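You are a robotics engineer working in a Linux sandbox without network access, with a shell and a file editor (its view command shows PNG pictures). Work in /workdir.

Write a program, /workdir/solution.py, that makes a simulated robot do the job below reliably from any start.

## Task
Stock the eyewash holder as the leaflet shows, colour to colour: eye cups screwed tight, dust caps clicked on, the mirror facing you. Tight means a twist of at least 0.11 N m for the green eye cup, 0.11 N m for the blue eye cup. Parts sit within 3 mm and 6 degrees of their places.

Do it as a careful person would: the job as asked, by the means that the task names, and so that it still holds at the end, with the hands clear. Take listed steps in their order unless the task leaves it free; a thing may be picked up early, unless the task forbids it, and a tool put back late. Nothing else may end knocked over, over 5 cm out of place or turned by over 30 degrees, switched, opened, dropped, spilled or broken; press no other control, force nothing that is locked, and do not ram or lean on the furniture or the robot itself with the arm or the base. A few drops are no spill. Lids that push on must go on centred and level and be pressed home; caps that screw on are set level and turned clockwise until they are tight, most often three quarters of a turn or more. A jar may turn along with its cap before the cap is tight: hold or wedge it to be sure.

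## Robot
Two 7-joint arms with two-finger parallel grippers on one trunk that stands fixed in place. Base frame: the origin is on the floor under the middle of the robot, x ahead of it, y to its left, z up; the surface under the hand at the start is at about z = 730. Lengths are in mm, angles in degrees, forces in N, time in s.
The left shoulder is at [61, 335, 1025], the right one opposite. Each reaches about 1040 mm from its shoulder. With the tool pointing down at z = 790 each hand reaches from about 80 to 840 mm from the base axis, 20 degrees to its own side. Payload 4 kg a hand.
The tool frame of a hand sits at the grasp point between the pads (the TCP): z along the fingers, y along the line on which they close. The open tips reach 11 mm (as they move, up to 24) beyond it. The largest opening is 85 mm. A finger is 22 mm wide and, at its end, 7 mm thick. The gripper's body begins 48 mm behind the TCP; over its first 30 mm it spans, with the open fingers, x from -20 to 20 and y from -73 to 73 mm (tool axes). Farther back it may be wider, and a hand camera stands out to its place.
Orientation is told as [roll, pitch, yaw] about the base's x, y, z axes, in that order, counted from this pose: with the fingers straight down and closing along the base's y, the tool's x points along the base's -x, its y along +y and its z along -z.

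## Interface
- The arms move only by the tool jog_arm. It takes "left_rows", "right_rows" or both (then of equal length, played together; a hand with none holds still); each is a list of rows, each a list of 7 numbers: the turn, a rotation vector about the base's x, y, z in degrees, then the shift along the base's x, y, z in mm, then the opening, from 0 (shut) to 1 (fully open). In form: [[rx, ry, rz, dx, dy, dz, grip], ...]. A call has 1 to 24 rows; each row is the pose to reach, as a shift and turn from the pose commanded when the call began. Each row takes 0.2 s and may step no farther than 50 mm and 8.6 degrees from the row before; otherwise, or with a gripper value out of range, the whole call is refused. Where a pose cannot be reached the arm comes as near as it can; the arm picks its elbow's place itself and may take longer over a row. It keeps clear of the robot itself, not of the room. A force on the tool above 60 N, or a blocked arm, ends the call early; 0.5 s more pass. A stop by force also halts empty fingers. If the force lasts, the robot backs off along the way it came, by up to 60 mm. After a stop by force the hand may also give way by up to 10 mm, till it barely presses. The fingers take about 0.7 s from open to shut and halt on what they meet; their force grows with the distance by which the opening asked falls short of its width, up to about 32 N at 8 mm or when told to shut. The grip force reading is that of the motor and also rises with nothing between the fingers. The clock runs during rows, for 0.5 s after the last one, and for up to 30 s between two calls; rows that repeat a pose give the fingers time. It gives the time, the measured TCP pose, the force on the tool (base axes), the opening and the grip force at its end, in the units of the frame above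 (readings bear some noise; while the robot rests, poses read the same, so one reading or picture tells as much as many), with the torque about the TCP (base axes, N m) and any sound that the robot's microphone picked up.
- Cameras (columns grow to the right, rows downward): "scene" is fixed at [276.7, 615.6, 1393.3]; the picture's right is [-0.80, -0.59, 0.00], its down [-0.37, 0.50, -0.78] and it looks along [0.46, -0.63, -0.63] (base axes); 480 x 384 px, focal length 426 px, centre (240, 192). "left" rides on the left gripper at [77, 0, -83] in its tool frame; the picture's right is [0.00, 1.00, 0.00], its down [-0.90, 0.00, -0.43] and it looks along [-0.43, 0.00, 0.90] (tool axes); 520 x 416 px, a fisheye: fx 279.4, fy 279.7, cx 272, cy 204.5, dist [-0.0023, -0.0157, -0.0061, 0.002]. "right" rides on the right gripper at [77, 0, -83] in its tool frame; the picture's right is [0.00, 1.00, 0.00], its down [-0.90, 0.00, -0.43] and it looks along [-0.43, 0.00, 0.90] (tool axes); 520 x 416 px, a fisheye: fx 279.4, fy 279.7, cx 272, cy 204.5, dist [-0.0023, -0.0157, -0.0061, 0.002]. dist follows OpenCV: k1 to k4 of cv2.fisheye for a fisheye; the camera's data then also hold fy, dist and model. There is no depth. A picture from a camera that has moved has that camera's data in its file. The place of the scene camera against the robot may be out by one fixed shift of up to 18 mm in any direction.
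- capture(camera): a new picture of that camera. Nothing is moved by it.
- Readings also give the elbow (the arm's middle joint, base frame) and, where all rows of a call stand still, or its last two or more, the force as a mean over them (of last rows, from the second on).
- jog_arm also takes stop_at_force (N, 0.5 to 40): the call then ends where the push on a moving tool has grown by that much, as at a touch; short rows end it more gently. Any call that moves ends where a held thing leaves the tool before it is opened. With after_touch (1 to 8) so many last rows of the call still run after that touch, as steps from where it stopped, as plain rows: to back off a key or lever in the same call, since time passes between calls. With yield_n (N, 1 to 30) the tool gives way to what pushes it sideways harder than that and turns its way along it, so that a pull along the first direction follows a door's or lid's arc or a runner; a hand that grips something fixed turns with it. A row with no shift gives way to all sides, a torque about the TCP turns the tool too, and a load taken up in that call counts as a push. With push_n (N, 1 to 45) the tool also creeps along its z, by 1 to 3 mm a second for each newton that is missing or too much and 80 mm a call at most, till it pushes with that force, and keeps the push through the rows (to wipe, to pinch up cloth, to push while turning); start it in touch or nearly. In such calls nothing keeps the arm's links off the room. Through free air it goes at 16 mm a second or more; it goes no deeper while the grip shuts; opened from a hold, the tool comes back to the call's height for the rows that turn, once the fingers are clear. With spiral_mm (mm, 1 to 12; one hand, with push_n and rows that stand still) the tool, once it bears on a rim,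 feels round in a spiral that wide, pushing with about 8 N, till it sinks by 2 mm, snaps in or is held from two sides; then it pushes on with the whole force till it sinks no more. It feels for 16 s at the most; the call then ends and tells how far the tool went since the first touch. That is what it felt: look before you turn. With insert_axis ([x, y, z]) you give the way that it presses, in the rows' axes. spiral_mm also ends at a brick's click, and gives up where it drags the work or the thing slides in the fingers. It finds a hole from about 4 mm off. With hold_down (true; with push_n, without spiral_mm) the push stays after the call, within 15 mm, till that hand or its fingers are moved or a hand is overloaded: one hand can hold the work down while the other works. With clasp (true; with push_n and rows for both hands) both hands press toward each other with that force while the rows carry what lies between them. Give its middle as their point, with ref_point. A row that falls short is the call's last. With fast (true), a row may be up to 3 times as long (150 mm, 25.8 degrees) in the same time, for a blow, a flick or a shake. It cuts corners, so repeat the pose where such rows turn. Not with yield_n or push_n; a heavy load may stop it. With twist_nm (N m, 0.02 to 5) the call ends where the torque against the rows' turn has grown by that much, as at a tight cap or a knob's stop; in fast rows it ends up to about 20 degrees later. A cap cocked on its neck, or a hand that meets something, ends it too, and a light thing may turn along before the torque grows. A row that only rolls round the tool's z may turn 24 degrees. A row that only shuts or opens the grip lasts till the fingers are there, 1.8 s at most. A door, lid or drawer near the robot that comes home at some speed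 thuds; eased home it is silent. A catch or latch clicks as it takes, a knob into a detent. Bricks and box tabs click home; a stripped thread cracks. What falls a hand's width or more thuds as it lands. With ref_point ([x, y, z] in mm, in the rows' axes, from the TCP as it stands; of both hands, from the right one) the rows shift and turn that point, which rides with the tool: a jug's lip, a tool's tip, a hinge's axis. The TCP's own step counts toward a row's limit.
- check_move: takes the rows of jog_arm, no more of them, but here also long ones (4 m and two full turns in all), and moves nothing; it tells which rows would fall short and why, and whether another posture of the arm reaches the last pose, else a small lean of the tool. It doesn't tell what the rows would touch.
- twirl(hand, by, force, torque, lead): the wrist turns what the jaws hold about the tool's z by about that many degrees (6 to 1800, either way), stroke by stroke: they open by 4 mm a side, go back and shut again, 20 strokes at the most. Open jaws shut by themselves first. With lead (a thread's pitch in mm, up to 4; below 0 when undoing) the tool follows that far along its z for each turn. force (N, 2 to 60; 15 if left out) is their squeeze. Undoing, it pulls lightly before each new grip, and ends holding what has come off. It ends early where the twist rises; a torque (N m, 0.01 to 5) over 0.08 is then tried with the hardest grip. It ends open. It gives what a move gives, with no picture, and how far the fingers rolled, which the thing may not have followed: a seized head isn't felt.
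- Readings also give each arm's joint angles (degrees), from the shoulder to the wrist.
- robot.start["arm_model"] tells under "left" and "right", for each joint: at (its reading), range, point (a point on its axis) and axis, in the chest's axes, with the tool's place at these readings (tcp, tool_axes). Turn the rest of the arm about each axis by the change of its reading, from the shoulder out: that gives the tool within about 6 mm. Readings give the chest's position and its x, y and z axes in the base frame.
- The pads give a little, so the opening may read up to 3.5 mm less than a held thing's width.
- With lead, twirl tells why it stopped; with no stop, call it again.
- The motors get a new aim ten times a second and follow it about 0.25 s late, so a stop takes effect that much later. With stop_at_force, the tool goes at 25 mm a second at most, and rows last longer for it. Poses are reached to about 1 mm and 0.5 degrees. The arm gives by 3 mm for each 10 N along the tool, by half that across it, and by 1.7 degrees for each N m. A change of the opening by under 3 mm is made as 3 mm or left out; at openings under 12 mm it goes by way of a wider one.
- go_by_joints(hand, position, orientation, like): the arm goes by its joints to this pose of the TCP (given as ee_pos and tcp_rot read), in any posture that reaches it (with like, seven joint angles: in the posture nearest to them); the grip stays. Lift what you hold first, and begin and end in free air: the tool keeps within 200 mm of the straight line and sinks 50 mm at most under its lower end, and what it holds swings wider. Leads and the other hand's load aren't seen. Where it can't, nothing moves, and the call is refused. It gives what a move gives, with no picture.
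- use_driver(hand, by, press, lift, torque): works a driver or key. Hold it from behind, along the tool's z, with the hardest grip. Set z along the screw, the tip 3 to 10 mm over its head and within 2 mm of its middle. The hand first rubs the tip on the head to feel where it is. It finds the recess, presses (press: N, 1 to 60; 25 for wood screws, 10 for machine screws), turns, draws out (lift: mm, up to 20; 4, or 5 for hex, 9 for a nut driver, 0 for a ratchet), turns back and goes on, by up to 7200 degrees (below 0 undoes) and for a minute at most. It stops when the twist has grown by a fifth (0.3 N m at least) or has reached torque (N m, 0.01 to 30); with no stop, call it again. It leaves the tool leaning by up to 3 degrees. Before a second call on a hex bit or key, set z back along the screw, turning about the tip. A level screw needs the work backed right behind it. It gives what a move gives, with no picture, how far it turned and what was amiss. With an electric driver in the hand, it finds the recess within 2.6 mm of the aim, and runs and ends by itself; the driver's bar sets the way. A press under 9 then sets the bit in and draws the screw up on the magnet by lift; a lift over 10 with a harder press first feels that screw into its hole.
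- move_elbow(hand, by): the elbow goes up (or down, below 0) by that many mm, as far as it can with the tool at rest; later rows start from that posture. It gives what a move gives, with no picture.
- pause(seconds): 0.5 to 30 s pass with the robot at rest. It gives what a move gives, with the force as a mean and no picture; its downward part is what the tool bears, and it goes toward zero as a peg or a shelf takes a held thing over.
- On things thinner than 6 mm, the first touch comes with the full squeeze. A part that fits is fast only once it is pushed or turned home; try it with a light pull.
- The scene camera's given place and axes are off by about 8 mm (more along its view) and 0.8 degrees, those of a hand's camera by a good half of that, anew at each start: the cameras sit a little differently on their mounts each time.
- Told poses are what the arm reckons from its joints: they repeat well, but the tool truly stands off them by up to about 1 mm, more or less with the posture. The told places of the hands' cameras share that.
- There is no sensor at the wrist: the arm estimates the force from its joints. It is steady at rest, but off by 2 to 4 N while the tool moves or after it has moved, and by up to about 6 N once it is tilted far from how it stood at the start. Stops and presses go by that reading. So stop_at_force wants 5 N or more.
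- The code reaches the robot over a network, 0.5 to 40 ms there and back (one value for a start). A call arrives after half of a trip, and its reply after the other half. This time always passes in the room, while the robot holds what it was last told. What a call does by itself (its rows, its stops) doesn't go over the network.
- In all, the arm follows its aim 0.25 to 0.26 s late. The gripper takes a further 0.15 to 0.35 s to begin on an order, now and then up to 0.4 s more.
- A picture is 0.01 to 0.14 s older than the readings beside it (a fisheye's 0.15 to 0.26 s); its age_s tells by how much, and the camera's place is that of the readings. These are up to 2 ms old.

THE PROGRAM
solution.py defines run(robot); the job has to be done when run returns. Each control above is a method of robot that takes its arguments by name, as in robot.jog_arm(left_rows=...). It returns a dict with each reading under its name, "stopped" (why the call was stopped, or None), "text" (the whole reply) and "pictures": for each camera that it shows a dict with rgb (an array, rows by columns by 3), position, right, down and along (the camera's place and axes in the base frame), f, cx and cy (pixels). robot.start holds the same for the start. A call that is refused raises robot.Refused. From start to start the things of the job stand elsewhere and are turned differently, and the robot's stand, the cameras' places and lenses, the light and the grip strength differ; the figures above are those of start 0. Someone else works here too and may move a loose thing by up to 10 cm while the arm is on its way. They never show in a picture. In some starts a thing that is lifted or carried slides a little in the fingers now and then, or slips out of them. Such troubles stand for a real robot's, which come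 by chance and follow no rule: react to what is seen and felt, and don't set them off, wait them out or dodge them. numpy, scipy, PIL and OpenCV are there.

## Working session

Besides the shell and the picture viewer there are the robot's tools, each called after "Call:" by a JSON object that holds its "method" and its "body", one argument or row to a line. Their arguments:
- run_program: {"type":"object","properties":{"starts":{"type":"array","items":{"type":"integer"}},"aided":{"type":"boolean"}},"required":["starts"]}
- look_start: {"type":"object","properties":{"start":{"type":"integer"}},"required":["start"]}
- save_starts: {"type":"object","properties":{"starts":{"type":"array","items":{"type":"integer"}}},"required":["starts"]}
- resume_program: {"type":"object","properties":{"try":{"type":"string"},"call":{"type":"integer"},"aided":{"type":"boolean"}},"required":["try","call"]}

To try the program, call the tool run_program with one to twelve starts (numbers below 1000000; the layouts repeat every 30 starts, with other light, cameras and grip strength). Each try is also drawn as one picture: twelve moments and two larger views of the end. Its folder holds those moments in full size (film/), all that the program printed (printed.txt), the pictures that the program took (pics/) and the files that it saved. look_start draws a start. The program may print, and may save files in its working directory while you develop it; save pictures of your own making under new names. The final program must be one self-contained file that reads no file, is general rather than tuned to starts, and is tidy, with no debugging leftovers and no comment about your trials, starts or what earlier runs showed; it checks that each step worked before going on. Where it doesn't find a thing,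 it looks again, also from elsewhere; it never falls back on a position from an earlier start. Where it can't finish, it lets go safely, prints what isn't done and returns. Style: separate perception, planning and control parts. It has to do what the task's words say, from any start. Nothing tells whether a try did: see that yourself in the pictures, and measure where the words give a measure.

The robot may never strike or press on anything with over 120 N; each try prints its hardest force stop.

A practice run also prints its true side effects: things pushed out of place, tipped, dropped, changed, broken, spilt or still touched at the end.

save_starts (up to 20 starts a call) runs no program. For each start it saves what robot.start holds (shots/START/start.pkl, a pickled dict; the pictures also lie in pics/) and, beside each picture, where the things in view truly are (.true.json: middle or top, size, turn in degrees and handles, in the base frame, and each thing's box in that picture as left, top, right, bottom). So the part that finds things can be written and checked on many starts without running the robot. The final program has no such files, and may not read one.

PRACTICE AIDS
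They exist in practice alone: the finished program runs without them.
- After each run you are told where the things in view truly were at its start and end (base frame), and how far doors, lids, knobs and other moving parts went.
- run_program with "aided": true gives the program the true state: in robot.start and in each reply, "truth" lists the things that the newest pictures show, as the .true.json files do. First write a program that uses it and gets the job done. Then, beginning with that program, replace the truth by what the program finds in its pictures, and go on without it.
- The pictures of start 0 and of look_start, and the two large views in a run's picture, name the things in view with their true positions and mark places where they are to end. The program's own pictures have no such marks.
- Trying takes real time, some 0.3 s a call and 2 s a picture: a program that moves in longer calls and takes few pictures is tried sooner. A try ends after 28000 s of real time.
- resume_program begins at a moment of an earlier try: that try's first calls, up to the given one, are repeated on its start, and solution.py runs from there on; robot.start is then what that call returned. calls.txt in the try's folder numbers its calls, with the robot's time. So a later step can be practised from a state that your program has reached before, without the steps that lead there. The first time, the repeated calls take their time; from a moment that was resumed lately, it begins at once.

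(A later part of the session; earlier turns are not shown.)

View /workdir/tmp/a.png

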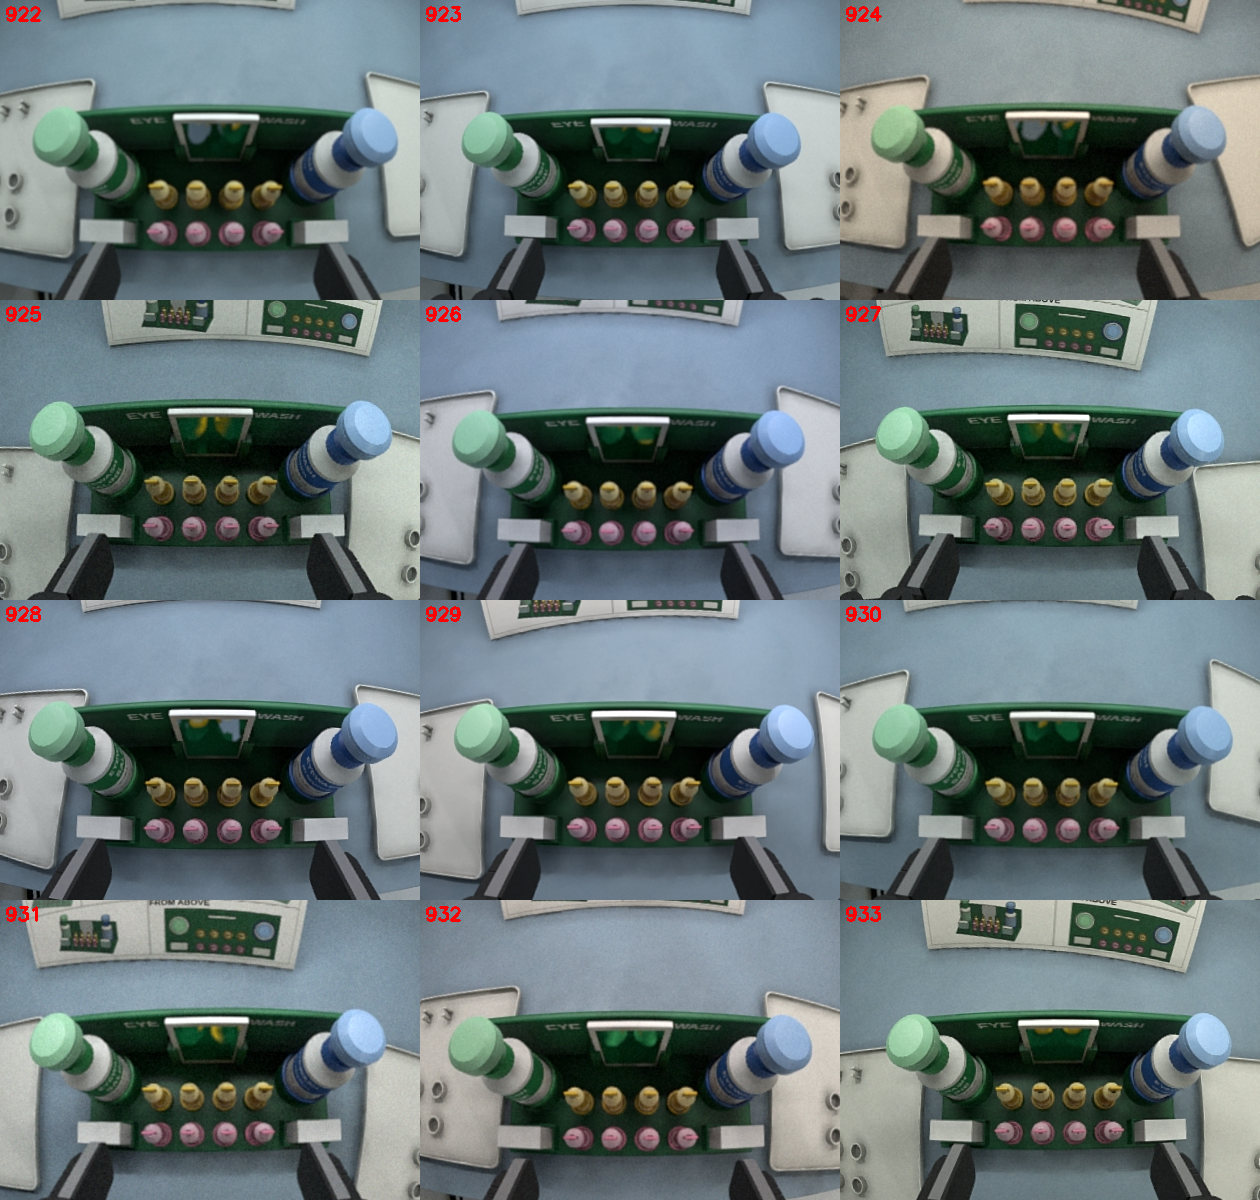

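```bash
cd /workdir && grep -n -i "twirl" runs/049_start922/calls.txt | cut -c1-260; sed -n 1,4p runs/049_start922/calls.txt | cut -c1-200; for d in runs/049_*; do echo "$d twirl-torque-stops: $(grep -i twirl $d/calls.txt | grep -ci torque) sounds: $(grep -oiE 'snap|click|thud|crack' $d/calls.txt | sort | uniq -c | tr '\n' ' ')"; done; cmp solution.py runs/049_start922/solution.py && echo same
```

```text
137:137 272.5 s twirl
183:183 400.1 s twirl
1 8.7 s go_by_joints
2 17.5 s go_by_joints
3 20.5 s jog_arm
4 21.5 s pause
runs/049_start922 twirl-torque-stops: 0 sounds: 
runs/049_start923 twirl-torque-stops: 0 sounds: 
runs/049_start924 twirl-torque-stops: 0 sounds: 
runs/049_start925 twirl-torque-stops: 0 sounds: 
runs/049_start926 twirl-torque-stops: 0 sounds: 
runs/049_start927 twirl-torque-stops: 0 sounds: 
runs/049_start928 twirl-torque-stops: 0 sounds: 
runs/049_start929 twirl-torque-stops: 0 sounds: 
runs/049_start930 twirl-torque-stops: 0 sounds: 
runs/049_start931 twirl-torque-stops: 0 sounds: 
runs/049_start932 twirl-torque-stops: 0 sounds: 
runs/049_start933 twirl-torque-stops: 0 sounds: 
same
```

View /workdir/runs/049_start929/film.png

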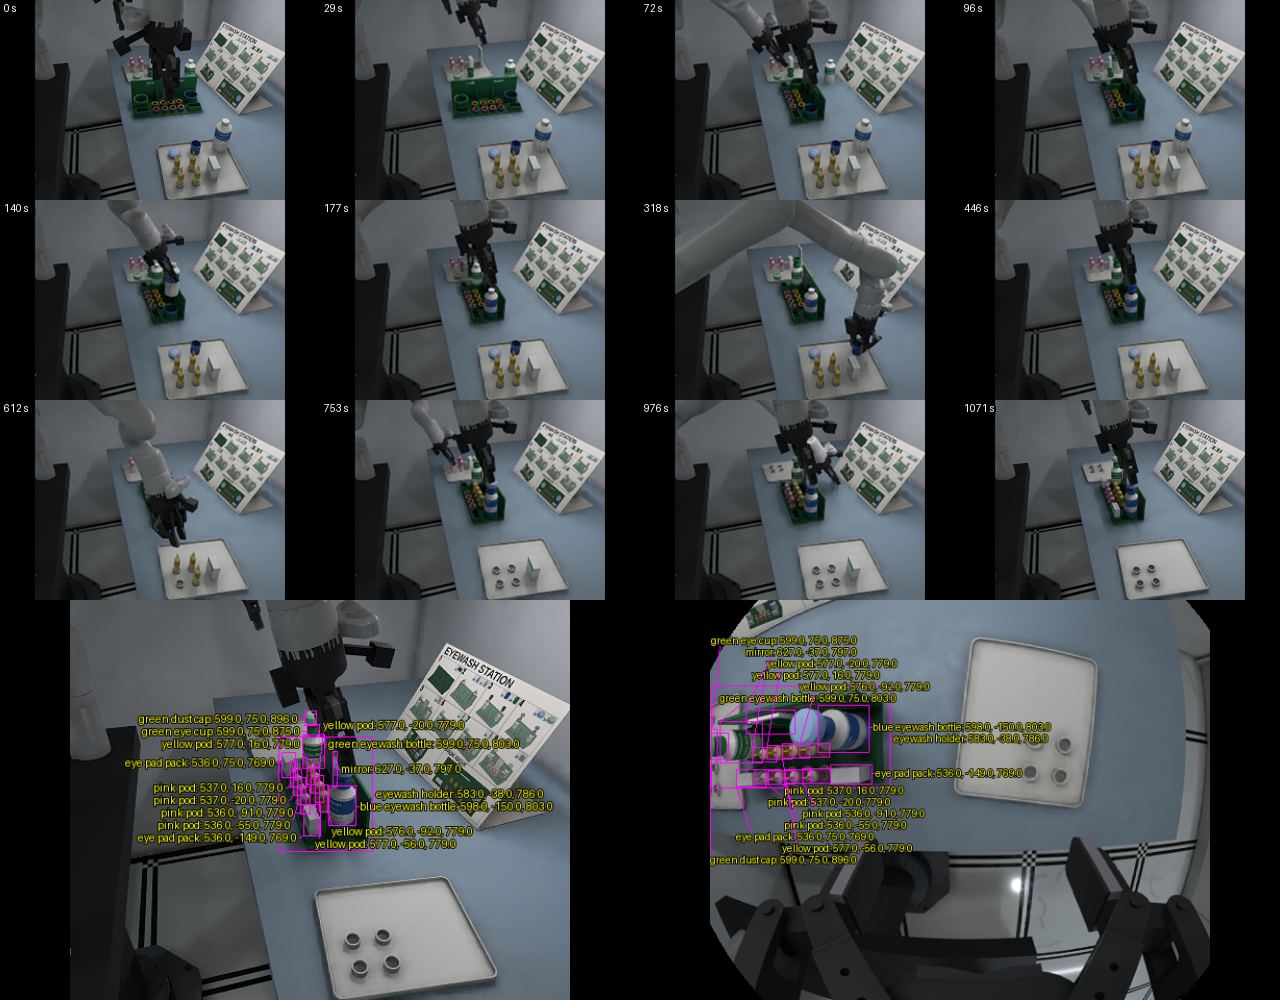

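Call:
{"method": "run_program", "body": {
  "starts": [934,935,936,937,938,939,940,941,942]
}}

```text
start 934: the program ran to its end; ended at 1007 s after 677 calls; force stops 0; side effects: none; picture: runs/050_start934/film.png
truly, at the start (base frame, mm): eyewash holder middle [672.0, -47.0, 786.0], turned -15.0 degrees; green eyewash bottle middle [831.0, 181.0, 795.0], turned 132.0 degrees; pink pod middle [595.0, 283.0, 775.0], turned -82.0 degrees; pink pod middle [588.0, 332.0, 775.0], turned -82.0 degrees; pink pod middle [644.0, 290.0, 775.0], turned -82.0 degrees; pink pod middle [637.0, 339.0, 775.0], turned -82.0 degrees; eye pad pack middle [698.0, 325.0, 765.0], turned -82.0 degrees; blue eyewash bottle middle [729.0, -253.0, 799.0], turned 113.0 degrees; yellow pod middle [547.0, -309.0, 775.0], turned -98.0 degrees; yellow pod middle [540.0, -359.0, 775.0], turned -98.0 degrees; yellow pod middle [597.0, -316.0, 775.0], turned -98.0 degrees; yellow pod middle [589.0, -366.0, 775.0], turned -98.0 degrees; eye pad pack middle [650.0, -353.0, 765.0], turned -98.0 degrees; mirror middle [756.0, 338.0, 793.0], turned -82.0 degrees; green eye cup middle [685.0, 225.0, 755.0], turned -82.0 degrees; green dust cap middle [612.0, 219.0, 743.0], turned -82.0 degrees
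truly, at the end (base frame, mm): eyewash holder middle [582.0, -16.0, 786.0], turned -90.0 degrees; green eyewash bottle middle [598.0, 96.0, 803.0], turned 147.0 degrees; pink pod middle [536.0, 38.0, 779.0], turned -91.0 degrees; pink pod middle [536.0, 2.0, 779.0], turned -89.0 degrees; pink pod middle [536.0, -70.0, 779.0], turned -89.0 degrees; pink pod middle [536.0, -34.0, 779.0], turned -90.0 degrees; eye pad pack middle [535.0, 97.0, 769.0], turned -90.0 degrees; blue eyewash bottle middle [599.0, -128.0, 803.0], turned 122.0 degrees; yellow pod middle [576.0, 38.0, 779.0], turned -90.0 degrees; yellow pod middle [577.0, 2.0, 779.0], turned -89.0 degrees; yellow pod middle [576.0, -70.0, 779.0], turned -90.0 degrees; yellow pod middle [576.0, -34.0, 779.0], turned -89.0 degrees; eye pad pack middle [536.0, -128.0, 769.0], turned -89.0 degrees; mirror middle [627.0, -15.0, 797.0], turned -90.0 degrees; green eye cup middle [598.0, 96.0, 875.0], turned -72.0 degrees; green dust cap middle [598.0, 96.0, 896.0], turned -52.0 degrees
The green bottle is in place.
The blue bottle is in place.
The green eye cup is in place.
The blue eye cup is in place.
The green dust cap is in place.
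The blue dust cap is in place.
The mirror is in place.
The yellow pod 1 is in place.
The yellow pod 2 is in place.
The yellow pod 3 is in place.
The yellow pod 4 is in place.
The pink pod 1 is in place.
The pink pod 2 is in place.
The pink pod 3 is in place.
The pink pod 4 is in place.
The eye pad pack 1 is in place.
The eye pad pack 2 is in place.
The holder is stocked.

start 935: the program ran to its end; ended at 1012 s after 699 calls; force stops 0; side effects: none; picture: runs/050_start935/film.png
truly, at the start (base frame, mm): eyewash holder middle [606.0, -18.0, 786.0], turned 161.0 degrees; green eyewash bottle middle [724.0, 146.0, 795.0], turned -9.0 degrees; pink pod middle [518.0, 322.0, 775.0], turned -90.0 degrees; pink pod middle [518.0, 372.0, 775.0], turned -90.0 degrees; pink pod middle [568.0, 322.0, 775.0], turned -90.0 degrees; pink pod middle [568.0, 372.0, 775.0], turned -90.0 degrees; eye pad pack middle [626.0, 351.0, 765.0], turned -90.0 degrees; blue eyewash bottle middle [747.0, -219.0, 795.0], turned 77.0 degrees; yellow pod middle [464.0, -306.0, 775.0], turned -90.0 degrees; yellow pod middle [464.0, -356.0, 775.0], turned -90.0 degrees; yellow pod middle [514.0, -306.0, 775.0], turned -90.0 degrees; yellow pod middle [514.0, -356.0, 775.0], turned -90.0 degrees; eye pad pack middle [572.0, -334.0, 765.0], turned -90.0 degrees; mirror middle [682.0, 356.0, 793.0], turned -90.0 degrees; green eye cup middle [600.0, 253.0, 755.0], turned -90.0 degrees; green dust cap middle [526.0, 256.0, 743.0], turned -90.0 degrees
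truly, at the end (base frame, mm): eyewash holder middle [582.0, 4.0, 786.0], turned -90.0 degrees; green eyewash bottle middle [598.0, 117.0, 803.0], turned -10.0 degrees; pink pod middle [535.0, 58.0, 779.0], turned -89.0 degrees; pink pod middle [536.0, 22.0, 779.0], turned -90.0 degrees; pink pod middle [535.0, -50.0, 779.0], turned -89.0 degrees; pink pod middle [536.0, -13.0, 779.0], turned -90.0 degrees; eye pad pack middle [536.0, 117.0, 769.0], turned -90.0 degrees; blue eyewash bottle middle [598.0, -108.0, 803.0], turned 32.0 degrees; yellow pod middle [576.0, -50.0, 779.0], turned -87.0 degrees; yellow pod middle [576.0, 58.0, 779.0], turned -88.0 degrees; yellow pod middle [575.0, 22.0, 779.0], turned -90.0 degrees; yellow pod middle [575.0, -14.0, 779.0], turned -89.0 degrees; eye pad pack middle [535.0, -108.0, 769.0], turned -89.0 degrees; mirror middle [625.0, 5.0, 797.0], turned -90.0 degrees; green eye cup middle [598.0, 117.0, 875.0], turned -90.0 degrees; green dust cap middle [598.0, 117.0, 896.0], turned -46.0 degrees
The green bottle is in place.
The blue bottle is in place.
The green eye cup is in place.
The blue eye cup is in place.
The green dust cap is in place.
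The blue dust cap is in place.
The mirror is in place.
The yellow pod 1 is in place.
The yellow pod 2 is in place.
The yellow pod 3 is in place.
The yellow pod 4 is in place.
The pink pod 1 is in place.
The pink pod 2 is in place.
The pink pod 3 is in place.
The pink pod 4 is in place.
The eye pad pack 1 is in place.
The eye pad pack 2 is in place.
The holder is stocked.

start 936: the program ran to its end; ended at 1379 s after 1032 calls; force stops 0; side effects: none; picture: runs/050_start936/film.png
truly, at the start (base frame, mm): eyewash holder middle [666.0, -90.0, 786.0], turned -166.0 degrees; green eyewash bottle middle [818.0, 70.0, 795.0], turned -152.0 degrees; pink pod middle [584.0, 297.0, 775.0], turned -101.0 degrees; pink pod middle [594.0, 346.0, 775.0], turned -101.0 degrees; pink pod middle [633.0, 287.0, 775.0], turned -101.0 degrees; pink pod middle [643.0, 336.0, 775.0], turned -101.0 degrees; eye pad pack middle [695.0, 303.0, 765.0], turned -101.0 degrees; blue eyewash bottle middle [794.0, -326.0, 795.0], turned 48.0 degrees; yellow pod middle [530.0, -347.0, 775.0], turned -93.0 degrees; yellow pod middle [527.0, -397.0, 775.0], turned -93.0 degrees; yellow pod middle [580.0, -350.0, 775.0], turned -93.0 degrees; yellow pod middle [577.0, -400.0, 775.0], turned -93.0 degrees; eye pad pack middle [636.0, -381.0, 765.0], turned -93.0 degrees; mirror middle [751.0, 297.0, 793.0], turned -101.0 degrees; green eye cup middle [650.0, 212.0, 755.0], turned -101.0 degrees; green dust cap middle [579.0, 231.0, 743.0], turned -101.0 degrees
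truly, at the end (base frame, mm): eyewash holder middle [581.0, -19.0, 786.0], turned -90.0 degrees; green eyewash bottle middle [598.0, 92.0, 803.0], turned -140.0 degrees; pink pod middle [535.0, -73.0, 779.0], turned -88.0 degrees; pink pod middle [535.0, -37.0, 779.0], turned -90.0 degrees; pink pod middle [535.0, 35.0, 779.0], turned -89.0 degrees; pink pod middle [535.0, -1.0, 779.0], turned -90.0 degrees; eye pad pack middle [535.0, 93.0, 769.0], turned -90.0 degrees; blue eyewash bottle middle [777.0, -222.0, 756.0], turned 9.0 degrees; yellow pod middle [575.0, -73.0, 779.0], turned -93.0 degrees; yellow pod middle [575.0, 35.0, 779.0], turned -91.0 degrees; yellow pod middle [575.0, -1.0, 779.0], turned -90.0 degrees; yellow pod middle [575.0, -37.0, 779.0], turned -91.0 degrees; eye pad pack middle [534.0, -130.0, 769.0], turned -90.0 degrees; mirror middle [626.0, -20.0, 797.0], turned -90.0 degrees; green eye cup middle [598.0, 92.0, 875.0], turned -91.0 degrees; green dust cap middle [598.0, 92.0, 896.0], turned -46.0 degrees
The green bottle is in place.
blue bottle: it slipped out of the fingers.
blue bottle: none is to be seen.
blue bottle: none is to be seen.
The green eye cup is in place.
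The green dust cap is in place.
The mirror is in place.
The yellow pod 1 is in place.
The yellow pod 2 is in place.
The yellow pod 3 is in place.
The yellow pod 4 is in place.
The pink pod 1 is in place.
The pink pod 2 is in place.
The pink pod 3 is in place.
The pink pod 4 is in place.
eye pad pack 1: it has moved in the fingers.
The eye pad pack 1 is in place.
The eye pad pack 2 is in place.
blue bottle: none is to be seen.
blue bottle: none is to be seen.
blue bottle: none is to be seen.
Not done: blue bottle, blue eye cup, blue dust cap

start 937: the program ran to its end; ended at 1002 s after 674 calls; force stops 0; side effects: none; picture: runs/050_start937/film.png
truly, at the start (base frame, mm): eyewash holder middle [592.0, 25.0, 786.0], turned -179.0 degrees; green eyewash bottle middle [715.0, 176.0, 795.0], turned 56.0 degrees; pink pod middle [441.0, 264.0, 775.0], turned -99.0 degrees; pink pod middle [449.0, 313.0, 775.0], turned -99.0 degrees; pink pod middle [490.0, 255.0, 775.0], turned -99.0 degrees; pink pod middle [499.0, 305.0, 775.0], turned -99.0 degrees; eye pad pack middle [552.0, 274.0, 765.0], turned -99.0 degrees; blue eyewash bottle middle [797.0, -260.0, 795.0], turned -175.0 degrees; yellow pod middle [469.0, -371.0, 775.0], turned -95.0 degrees; yellow pod middle [465.0, -421.0, 775.0], turned -95.0 degrees; yellow pod middle [519.0, -375.0, 775.0], turned -95.0 degrees; yellow pod middle [515.0, -425.0, 775.0], turned -95.0 degrees; eye pad pack middle [575.0, -408.0, 765.0], turned -95.0 degrees; mirror middle [609.0, 269.0, 793.0], turned -99.0 degrees; green eye cup middle [510.0, 181.0, 755.0], turned -99.0 degrees; green dust cap middle [438.0, 197.0, 743.0], turned -99.0 degrees
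truly, at the end (base frame, mm): eyewash holder middle [581.0, -62.0, 786.0], turned -90.0 degrees; green eyewash bottle middle [597.0, 51.0, 803.0], turned 57.0 degrees; pink pod middle [535.0, -116.0, 779.0], turned -89.0 degrees; pink pod middle [535.0, -80.0, 779.0], turned -90.0 degrees; pink pod middle [535.0, -8.0, 779.0], turned -90.0 degrees; pink pod middle [535.0, -44.0, 779.0], turned -90.0 degrees; eye pad pack middle [535.0, 49.0, 769.0], turned -90.0 degrees; blue eyewash bottle middle [598.0, -174.0, 803.0], turned 148.0 degrees; yellow pod middle [575.0, -116.0, 779.0], turned -91.0 degrees; yellow pod middle [575.0, -80.0, 779.0], turned -89.0 degrees; yellow pod middle [575.0, -8.0, 779.0], turned -89.0 degrees; yellow pod middle [576.0, -44.0, 779.0], turned -91.0 degrees; eye pad pack middle [535.0, -173.0, 769.0], turned -90.0 degrees; mirror middle [626.0, -61.0, 797.0], turned -90.0 degrees; green eye cup middle [597.0, 51.0, 875.0], turned -88.0 degrees; green dust cap middle [597.0, 51.0, 896.0], turned -41.0 degrees
The green bottle is in place.
The blue bottle is in place.
The green eye cup is in place.
The blue eye cup is in place.
The green dust cap is in place.
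The blue dust cap is in place.
The mirror is in place.
The yellow pod 1 is in place.
The yellow pod 2 is in place.
The yellow pod 3 is in place.
The yellow pod 4 is in place.
The pink pod 1 is in place.
The pink pod 2 is in place.
The pink pod 3 is in place.
The pink pod 4 is in place.
The eye pad pack 1 is in place.
The eye pad pack 2 is in place.
The holder is stocked.

start 938: the program ran to its end; ended at 1006 s after 674 calls; force stops 0; side effects: none; picture: runs/050_start938/film.png
truly, at the start (base frame, mm): eyewash holder middle [633.0, -36.0, 786.0], turned -2.0 degrees; green eyewash bottle middle [762.0, 321.0, 795.0], turned -50.0 degrees; pink pod middle [445.0, 299.0, 775.0], turned -91.0 degrees; pink pod middle [447.0, 349.0, 775.0], turned -91.0 degrees; pink pod middle [495.0, 298.0, 775.0], turned -91.0 degrees; pink pod middle [497.0, 348.0, 775.0], turned -91.0 degrees; eye pad pack middle [554.0, 324.0, 765.0], turned -91.0 degrees; blue eyewash bottle middle [695.0, -260.0, 795.0], turned -114.0 degrees; yellow pod middle [468.0, -297.0, 775.0], turned -81.0 degrees; yellow pod middle [476.0, -347.0, 775.0], turned -81.0 degrees; yellow pod middle [517.0, -289.0, 775.0], turned -81.0 degrees; yellow pod middle [525.0, -338.0, 775.0], turned -81.0 degrees; eye pad pack middle [579.0, -307.0, 765.0], turned -81.0 degrees; mirror middle [611.0, 328.0, 793.0], turned -91.0 degrees; green eye cup middle [526.0, 227.0, 755.0], turned -91.0 degrees; green dust cap middle [452.0, 233.0, 743.0], turned -91.0 degrees
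truly, at the end (base frame, mm): eyewash holder middle [582.0, 14.0, 786.0], turned -90.0 degrees; green eyewash bottle middle [598.0, 126.0, 803.0], turned -8.0 degrees; pink pod middle [536.0, -40.0, 779.0], turned -91.0 degrees; pink pod middle [536.0, -4.0, 779.0], turned -90.0 degrees; pink pod middle [536.0, 68.0, 779.0], turned -89.0 degrees; pink pod middle [536.0, 33.0, 779.0], turned -90.0 degrees; eye pad pack middle [536.0, 126.0, 769.0], turned -90.0 degrees; blue eyewash bottle middle [598.0, -97.0, 803.0], turned -103.0 degrees; yellow pod middle [576.0, -40.0, 779.0], turned -90.0 degrees; yellow pod middle [576.0, 68.0, 779.0], turned -90.0 degrees; yellow pod middle [576.0, 33.0, 779.0], turned -90.0 degrees; yellow pod middle [576.0, -4.0, 779.0], turned -90.0 degrees; eye pad pack middle [536.0, -97.0, 769.0], turned -90.0 degrees; mirror middle [626.0, 14.0, 797.0], turned -90.0 degrees; green eye cup middle [598.0, 126.0, 875.0], turned -93.0 degrees; green dust cap middle [598.0, 126.0, 896.0], turned -49.0 degrees
The green bottle is in place.
The blue bottle is in place.
The green eye cup is in place.
The blue eye cup is in place.
The green dust cap is in place.
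The blue dust cap is in place.
The mirror is in place.
The yellow pod 1 is in place.
The yellow pod 2 is in place.
The yellow pod 3 is in place.
The yellow pod 4 is in place.
The pink pod 1 is in place.
The pink pod 2 is in place.
The pink pod 3 is in place.
The pink pod 4 is in place.
The eye pad pack 1 is in place.
The eye pad pack 2 is in place.
The holder is stocked.

start 939: the program ran to its end; ended at 1029 s after 695 calls; force stops 0; side effects: none; picture: runs/050_start939/film.png
truly, at the start (base frame, mm): eyewash holder middle [633.0, -23.0, 786.0], turned -4.0 degrees; green eyewash bottle middle [764.0, 239.0, 795.0], turned -59.0 degrees; pink pod middle [508.0, 283.0, 775.0], turned -96.0 degrees; pink pod middle [513.0, 333.0, 775.0], turned -96.0 degrees; pink pod middle [558.0, 278.0, 775.0], turned -96.0 degrees; pink pod middle [562.0, 328.0, 775.0], turned -96.0 degrees; eye pad pack middle [618.0, 300.0, 765.0], turned -96.0 degrees; blue eyewash bottle middle [762.0, -261.0, 795.0], turned -129.0 degrees; yellow pod middle [481.0, -399.0, 775.0], turned -89.0 degrees; yellow pod middle [482.0, -449.0, 775.0], turned -89.0 degrees; yellow pod middle [531.0, -398.0, 775.0], turned -89.0 degrees; yellow pod middle [532.0, -448.0, 775.0], turned -89.0 degrees; eye pad pack middle [589.0, -425.0, 765.0], turned -89.0 degrees; mirror middle [675.0, 300.0, 793.0], turned -96.0 degrees; green eye cup middle [583.0, 205.0, 755.0], turned -96.0 degrees; green dust cap middle [509.0, 216.0, 743.0], turned -96.0 degrees
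truly, at the end (base frame, mm): eyewash holder middle [582.0, -30.0, 786.0], turned -90.0 degrees; green eyewash bottle middle [598.0, 82.0, 803.0], turned -11.0 degrees; pink pod middle [536.0, 24.0, 779.0], turned -88.0 degrees; pink pod middle [537.0, -49.0, 779.0], turned -89.0 degrees; pink pod middle [536.0, -84.0, 779.0], turned -89.0 degrees; pink pod middle [536.0, -12.0, 779.0], turned -89.0 degrees; eye pad pack middle [537.0, 81.0, 769.0], turned -89.0 degrees; blue eyewash bottle middle [599.0, -142.0, 803.0], turned -173.0 degrees; yellow pod middle [576.0, -84.0, 779.0], turned -89.0 degrees; yellow pod middle [576.0, 23.0, 779.0], turned -89.0 degrees; yellow pod middle [577.0, -13.0, 779.0], turned -88.0 degrees; yellow pod middle [576.0, -48.0, 779.0], turned -89.0 degrees; eye pad pack middle [536.0, -143.0, 769.0], turned -90.0 degrees; mirror middle [626.0, -30.0, 797.0], turned -90.0 degrees; green eye cup middle [598.0, 82.0, 875.0], turned -88.0 degrees; green dust cap middle [598.0, 82.0, 896.0], turned -45.0 degrees
The green bottle is in place.
The blue bottle is in place.
The green eye cup is in place.
The blue eye cup is in place.
The green dust cap is in place.
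The blue dust cap is in place.
The mirror is in place.
The yellow pod 1 is in place.
The yellow pod 2 is in place.
The yellow pod 3 is in place.
The yellow pod 4 is in place.
The pink pod 1 is in place.
The pink pod 2 is in place.
The pink pod 3 is in place.
The pink pod 4 is in place.
The eye pad pack 1 is in place.
The eye pad pack 2 is in place.
The holder is stocked.

start 940: the program ran to its end; ended at 1152 s after 778 calls; force stops 0; side effects: none; picture: runs/050_start940/film.png
truly, at the start (base frame, mm): eyewash holder middle [657.0, 120.0, 786.0], turned 33.0 degrees; green eyewash bottle middle [848.0, 409.0, 795.0], turned -132.0 degrees; pink pod middle [509.0, 399.0, 775.0], turned -84.0 degrees; pink pod middle [504.0, 449.0, 775.0], turned -84.0 degrees; pink pod middle [559.0, 404.0, 775.0], turned -84.0 degrees; pink pod middle [554.0, 454.0, 775.0], turned -84.0 degrees; eye pad pack middle [614.0, 437.0, 765.0], turned -84.0 degrees; blue eyewash bottle middle [691.0, -242.0, 799.0], turned -98.0 degrees; yellow pod middle [525.0, -233.0, 775.0], turned -111.0 degrees; yellow pod middle [507.0, -280.0, 775.0], turned -111.0 degrees; yellow pod middle [572.0, -251.0, 775.0], turned -111.0 degrees; yellow pod middle [554.0, -298.0, 775.0], turned -111.0 degrees; eye pad pack middle [616.0, -298.0, 765.0], turned -111.0 degrees; mirror middle [670.0, 448.0, 793.0], turned -84.0 degrees; green eye cup middle [598.0, 337.0, 755.0], turned -84.0 degrees; green dust cap middle [524.0, 334.0, 743.0], turned -84.0 degrees
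truly, at the end (base frame, mm): eyewash holder middle [582.0, 67.0, 786.0], turned -90.0 degrees; green eyewash bottle middle [599.0, 179.0, 803.0], turned -120.0 degrees; pink pod middle [537.0, 121.0, 779.0], turned -90.0 degrees; pink pod middle [536.0, 85.0, 779.0], turned -90.0 degrees; pink pod middle [536.0, 13.0, 779.0], turned -90.0 degrees; pink pod middle [536.0, 49.0, 779.0], turned -90.0 degrees; eye pad pack middle [537.0, 179.0, 769.0], turned -90.0 degrees; blue eyewash bottle middle [598.0, -46.0, 803.0], turned -92.0 degrees; yellow pod middle [576.0, 13.0, 779.0], turned -91.0 degrees; yellow pod middle [576.0, 121.0, 779.0], turned -90.0 degrees; yellow pod middle [576.0, 84.0, 779.0], turned -87.0 degrees; yellow pod middle [576.0, 49.0, 779.0], turned -90.0 degrees; eye pad pack middle [535.0, -45.0, 769.0], turned -90.0 degrees; mirror middle [626.0, 67.0, 797.0], turned -90.0 degrees; green eye cup middle [599.0, 179.0, 875.0], turned -76.0 degrees; green dust cap middle [599.0, 179.0, 896.0], turned -45.0 degrees
The green bottle is in place.
The blue bottle is in place.
The green eye cup is in place.
The blue eye cup is in place.
The green dust cap is in place.
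The blue dust cap is in place.
The mirror is in place.
The yellow pod 1 is in place.
The yellow pod 2 is in place.
The yellow pod 3 is in place.
The yellow pod 4 is in place.
The pink pod 1 is in place.
The pink pod 2 is in place.
The pink pod 3 is in place.
The pink pod 4 is in place.
eye pad pack 1: it has moved in the fingers.
The eye pad pack 1 is in place.
eye pad pack 2: it has moved in the fingers.
eye pad pack 2: it has moved in the fingers.
The eye pad pack 2 is in place.
The holder is stocked.

start 941: the program ran to its end; ended at 1057 s after 744 calls; force stops 0; side effects: none; picture: runs/050_start941/film.png
truly, at the start (base frame, mm): eyewash holder middle [552.0, 27.0, 786.0], turned -42.0 degrees; green eyewash bottle middle [648.0, 288.0, 799.0], turned -97.0 degrees; pink pod middle [467.0, 323.0, 775.0], turned -82.0 degrees; pink pod middle [460.0, 372.0, 775.0], turned -82.0 degrees; pink pod middle [517.0, 330.0, 775.0], turned -82.0 degrees; pink pod middle [509.0, 379.0, 775.0], turned -82.0 degrees; eye pad pack middle [570.0, 366.0, 765.0], turned -82.0 degrees; blue eyewash bottle middle [637.0, -234.0, 799.0], turned 66.0 degrees; yellow pod middle [458.0, -300.0, 775.0], turned -95.0 degrees; yellow pod middle [453.0, -350.0, 775.0], turned -95.0 degrees; yellow pod middle [508.0, -304.0, 775.0], turned -95.0 degrees; yellow pod middle [503.0, -354.0, 775.0], turned -95.0 degrees; eye pad pack middle [563.0, -337.0, 765.0], turned -95.0 degrees; mirror middle [629.0, 380.0, 793.0], turned -82.0 degrees; green eye cup middle [559.0, 265.0, 755.0], turned -82.0 degrees; green dust cap middle [485.0, 259.0, 743.0], turned -82.0 degrees
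truly, at the end (base frame, mm): eyewash holder middle [583.0, 7.0, 786.0], turned -90.0 degrees; green eyewash bottle middle [598.0, 120.0, 803.0], turned -135.0 degrees; pink pod middle [536.0, 61.0, 779.0], turned -88.0 degrees; pink pod middle [537.0, -11.0, 779.0], turned -92.0 degrees; pink pod middle [537.0, -47.0, 779.0], turned -91.0 degrees; pink pod middle [537.0, 25.0, 779.0], turned -90.0 degrees; eye pad pack middle [536.0, 119.0, 769.0], turned -90.0 degrees; blue eyewash bottle middle [599.0, -105.0, 803.0], turned 73.0 degrees; yellow pod middle [577.0, -46.0, 779.0], turned -90.0 degrees; yellow pod middle [576.0, 62.0, 779.0], turned -90.0 degrees; yellow pod middle [577.0, 25.0, 779.0], turned -90.0 degrees; yellow pod middle [577.0, -11.0, 779.0], turned -90.0 degrees; eye pad pack middle [536.0, -105.0, 769.0], turned -90.0 degrees; mirror middle [627.0, 8.0, 797.0], turned -90.0 degrees; green eye cup middle [598.0, 120.0, 875.0], turned -79.0 degrees; green dust cap middle [598.0, 120.0, 896.0], turned -45.0 degrees
The green bottle is in place.
The blue bottle is in place.
The green eye cup is in place.
The blue eye cup is in place.
The green dust cap is in place.
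The blue dust cap is in place.
The mirror is in place.
The yellow pod 1 is in place.
The yellow pod 2 is in place.
The yellow pod 3 is in place.
The yellow pod 4 is in place.
The pink pod 1 is in place.
The pink pod 2 is in place.
The pink pod 3 is in place.
The pink pod 4 is in place.
eye pad pack 1: it has moved in the fingers.
The eye pad pack 1 is in place.
The eye pad pack 2 is in place.
The holder is stocked.

start 942: the program ran to its end; ended at 1477 s after 1056 calls; force stops 0; side effects: none; picture: runs/050_start942/film.png
truly, at the start (base frame, mm): eyewash holder middle [578.0, -113.0, 786.0], turned 19.0 degrees; green eyewash bottle middle [808.0, 209.0, 795.0], turned 15.0 degrees; pink pod middle [449.0, 241.0, 775.0], turned -99.0 degrees; pink pod middle [457.0, 291.0, 775.0], turned -99.0 degrees; pink pod middle [498.0, 233.0, 775.0], turned -99.0 degrees; pink pod middle [506.0, 283.0, 775.0], turned -99.0 degrees; eye pad pack middle [560.0, 252.0, 765.0], turned -99.0 degrees; blue eyewash bottle middle [695.0, -425.0, 795.0], turned 127.0 degrees; yellow pod middle [467.0, -388.0, 775.0], turned -97.0 degrees; yellow pod middle [461.0, -438.0, 775.0], turned -97.0 degrees; yellow pod middle [517.0, -394.0, 775.0], turned -97.0 degrees; yellow pod middle [511.0, -444.0, 775.0], turned -97.0 degrees; eye pad pack middle [571.0, -429.0, 765.0], turned -97.0 degrees; mirror middle [616.0, 248.0, 793.0], turned -99.0 degrees; green eye cup middle [519.0, 159.0, 755.0], turned -99.0 degrees; green dust cap middle [446.0, 175.0, 743.0], turned -99.0 degrees
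truly, at the end (base frame, mm): eyewash holder middle [583.0, -81.0, 786.0], turned -90.0 degrees; green eyewash bottle middle [599.0, 31.0, 803.0], turned 15.0 degrees; pink pod middle [536.0, -135.0, 779.0], turned -90.0 degrees; pink pod middle [537.0, -99.0, 779.0], turned -90.0 degrees; pink pod middle [537.0, -27.0, 779.0], turned -91.0 degrees; pink pod middle [537.0, -63.0, 779.0], turned -90.0 degrees; eye pad pack middle [537.0, 31.0, 769.0], turned -90.0 degrees; blue eyewash bottle middle [598.0, -193.0, 803.0], turned 82.0 degrees; yellow pod middle [577.0, -135.0, 779.0], turned -91.0 degrees; yellow pod middle [577.0, -27.0, 779.0], turned -90.0 degrees; yellow pod middle [577.0, -63.0, 779.0], turned -91.0 degrees; yellow pod middle [577.0, -99.0, 779.0], turned -89.0 degrees; eye pad pack middle [536.0, -193.0, 769.0], turned -91.0 degrees; mirror middle [627.0, -82.0, 797.0], turned -90.0 degrees; green eye cup middle [599.0, 31.0, 875.0], turned -90.0 degrees; green dust cap middle [599.0, 31.0, 896.0], turned -45.0 degrees
The green bottle is in place.
The blue bottle is in place.
The green eye cup is in place.
The blue eye cup is in place.
The green dust cap is in place.
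The blue dust cap is in place.
mirror: it does not go in.
mirror: it does not go in.
mirror: it does not go in.
The yellow pod 1 is in place.
The yellow pod 2 is in place.
The yellow pod 3 is in place.
The yellow pod 4 is in place.
The pink pod 1 is in place.
The pink pod 2 is in place.
The pink pod 3 is in place.
The pink pod 4 is in place.
The eye pad pack 1 is in place.
The eye pad pack 2 is in place.
The mirror is in place.
The holder is stocked.
```

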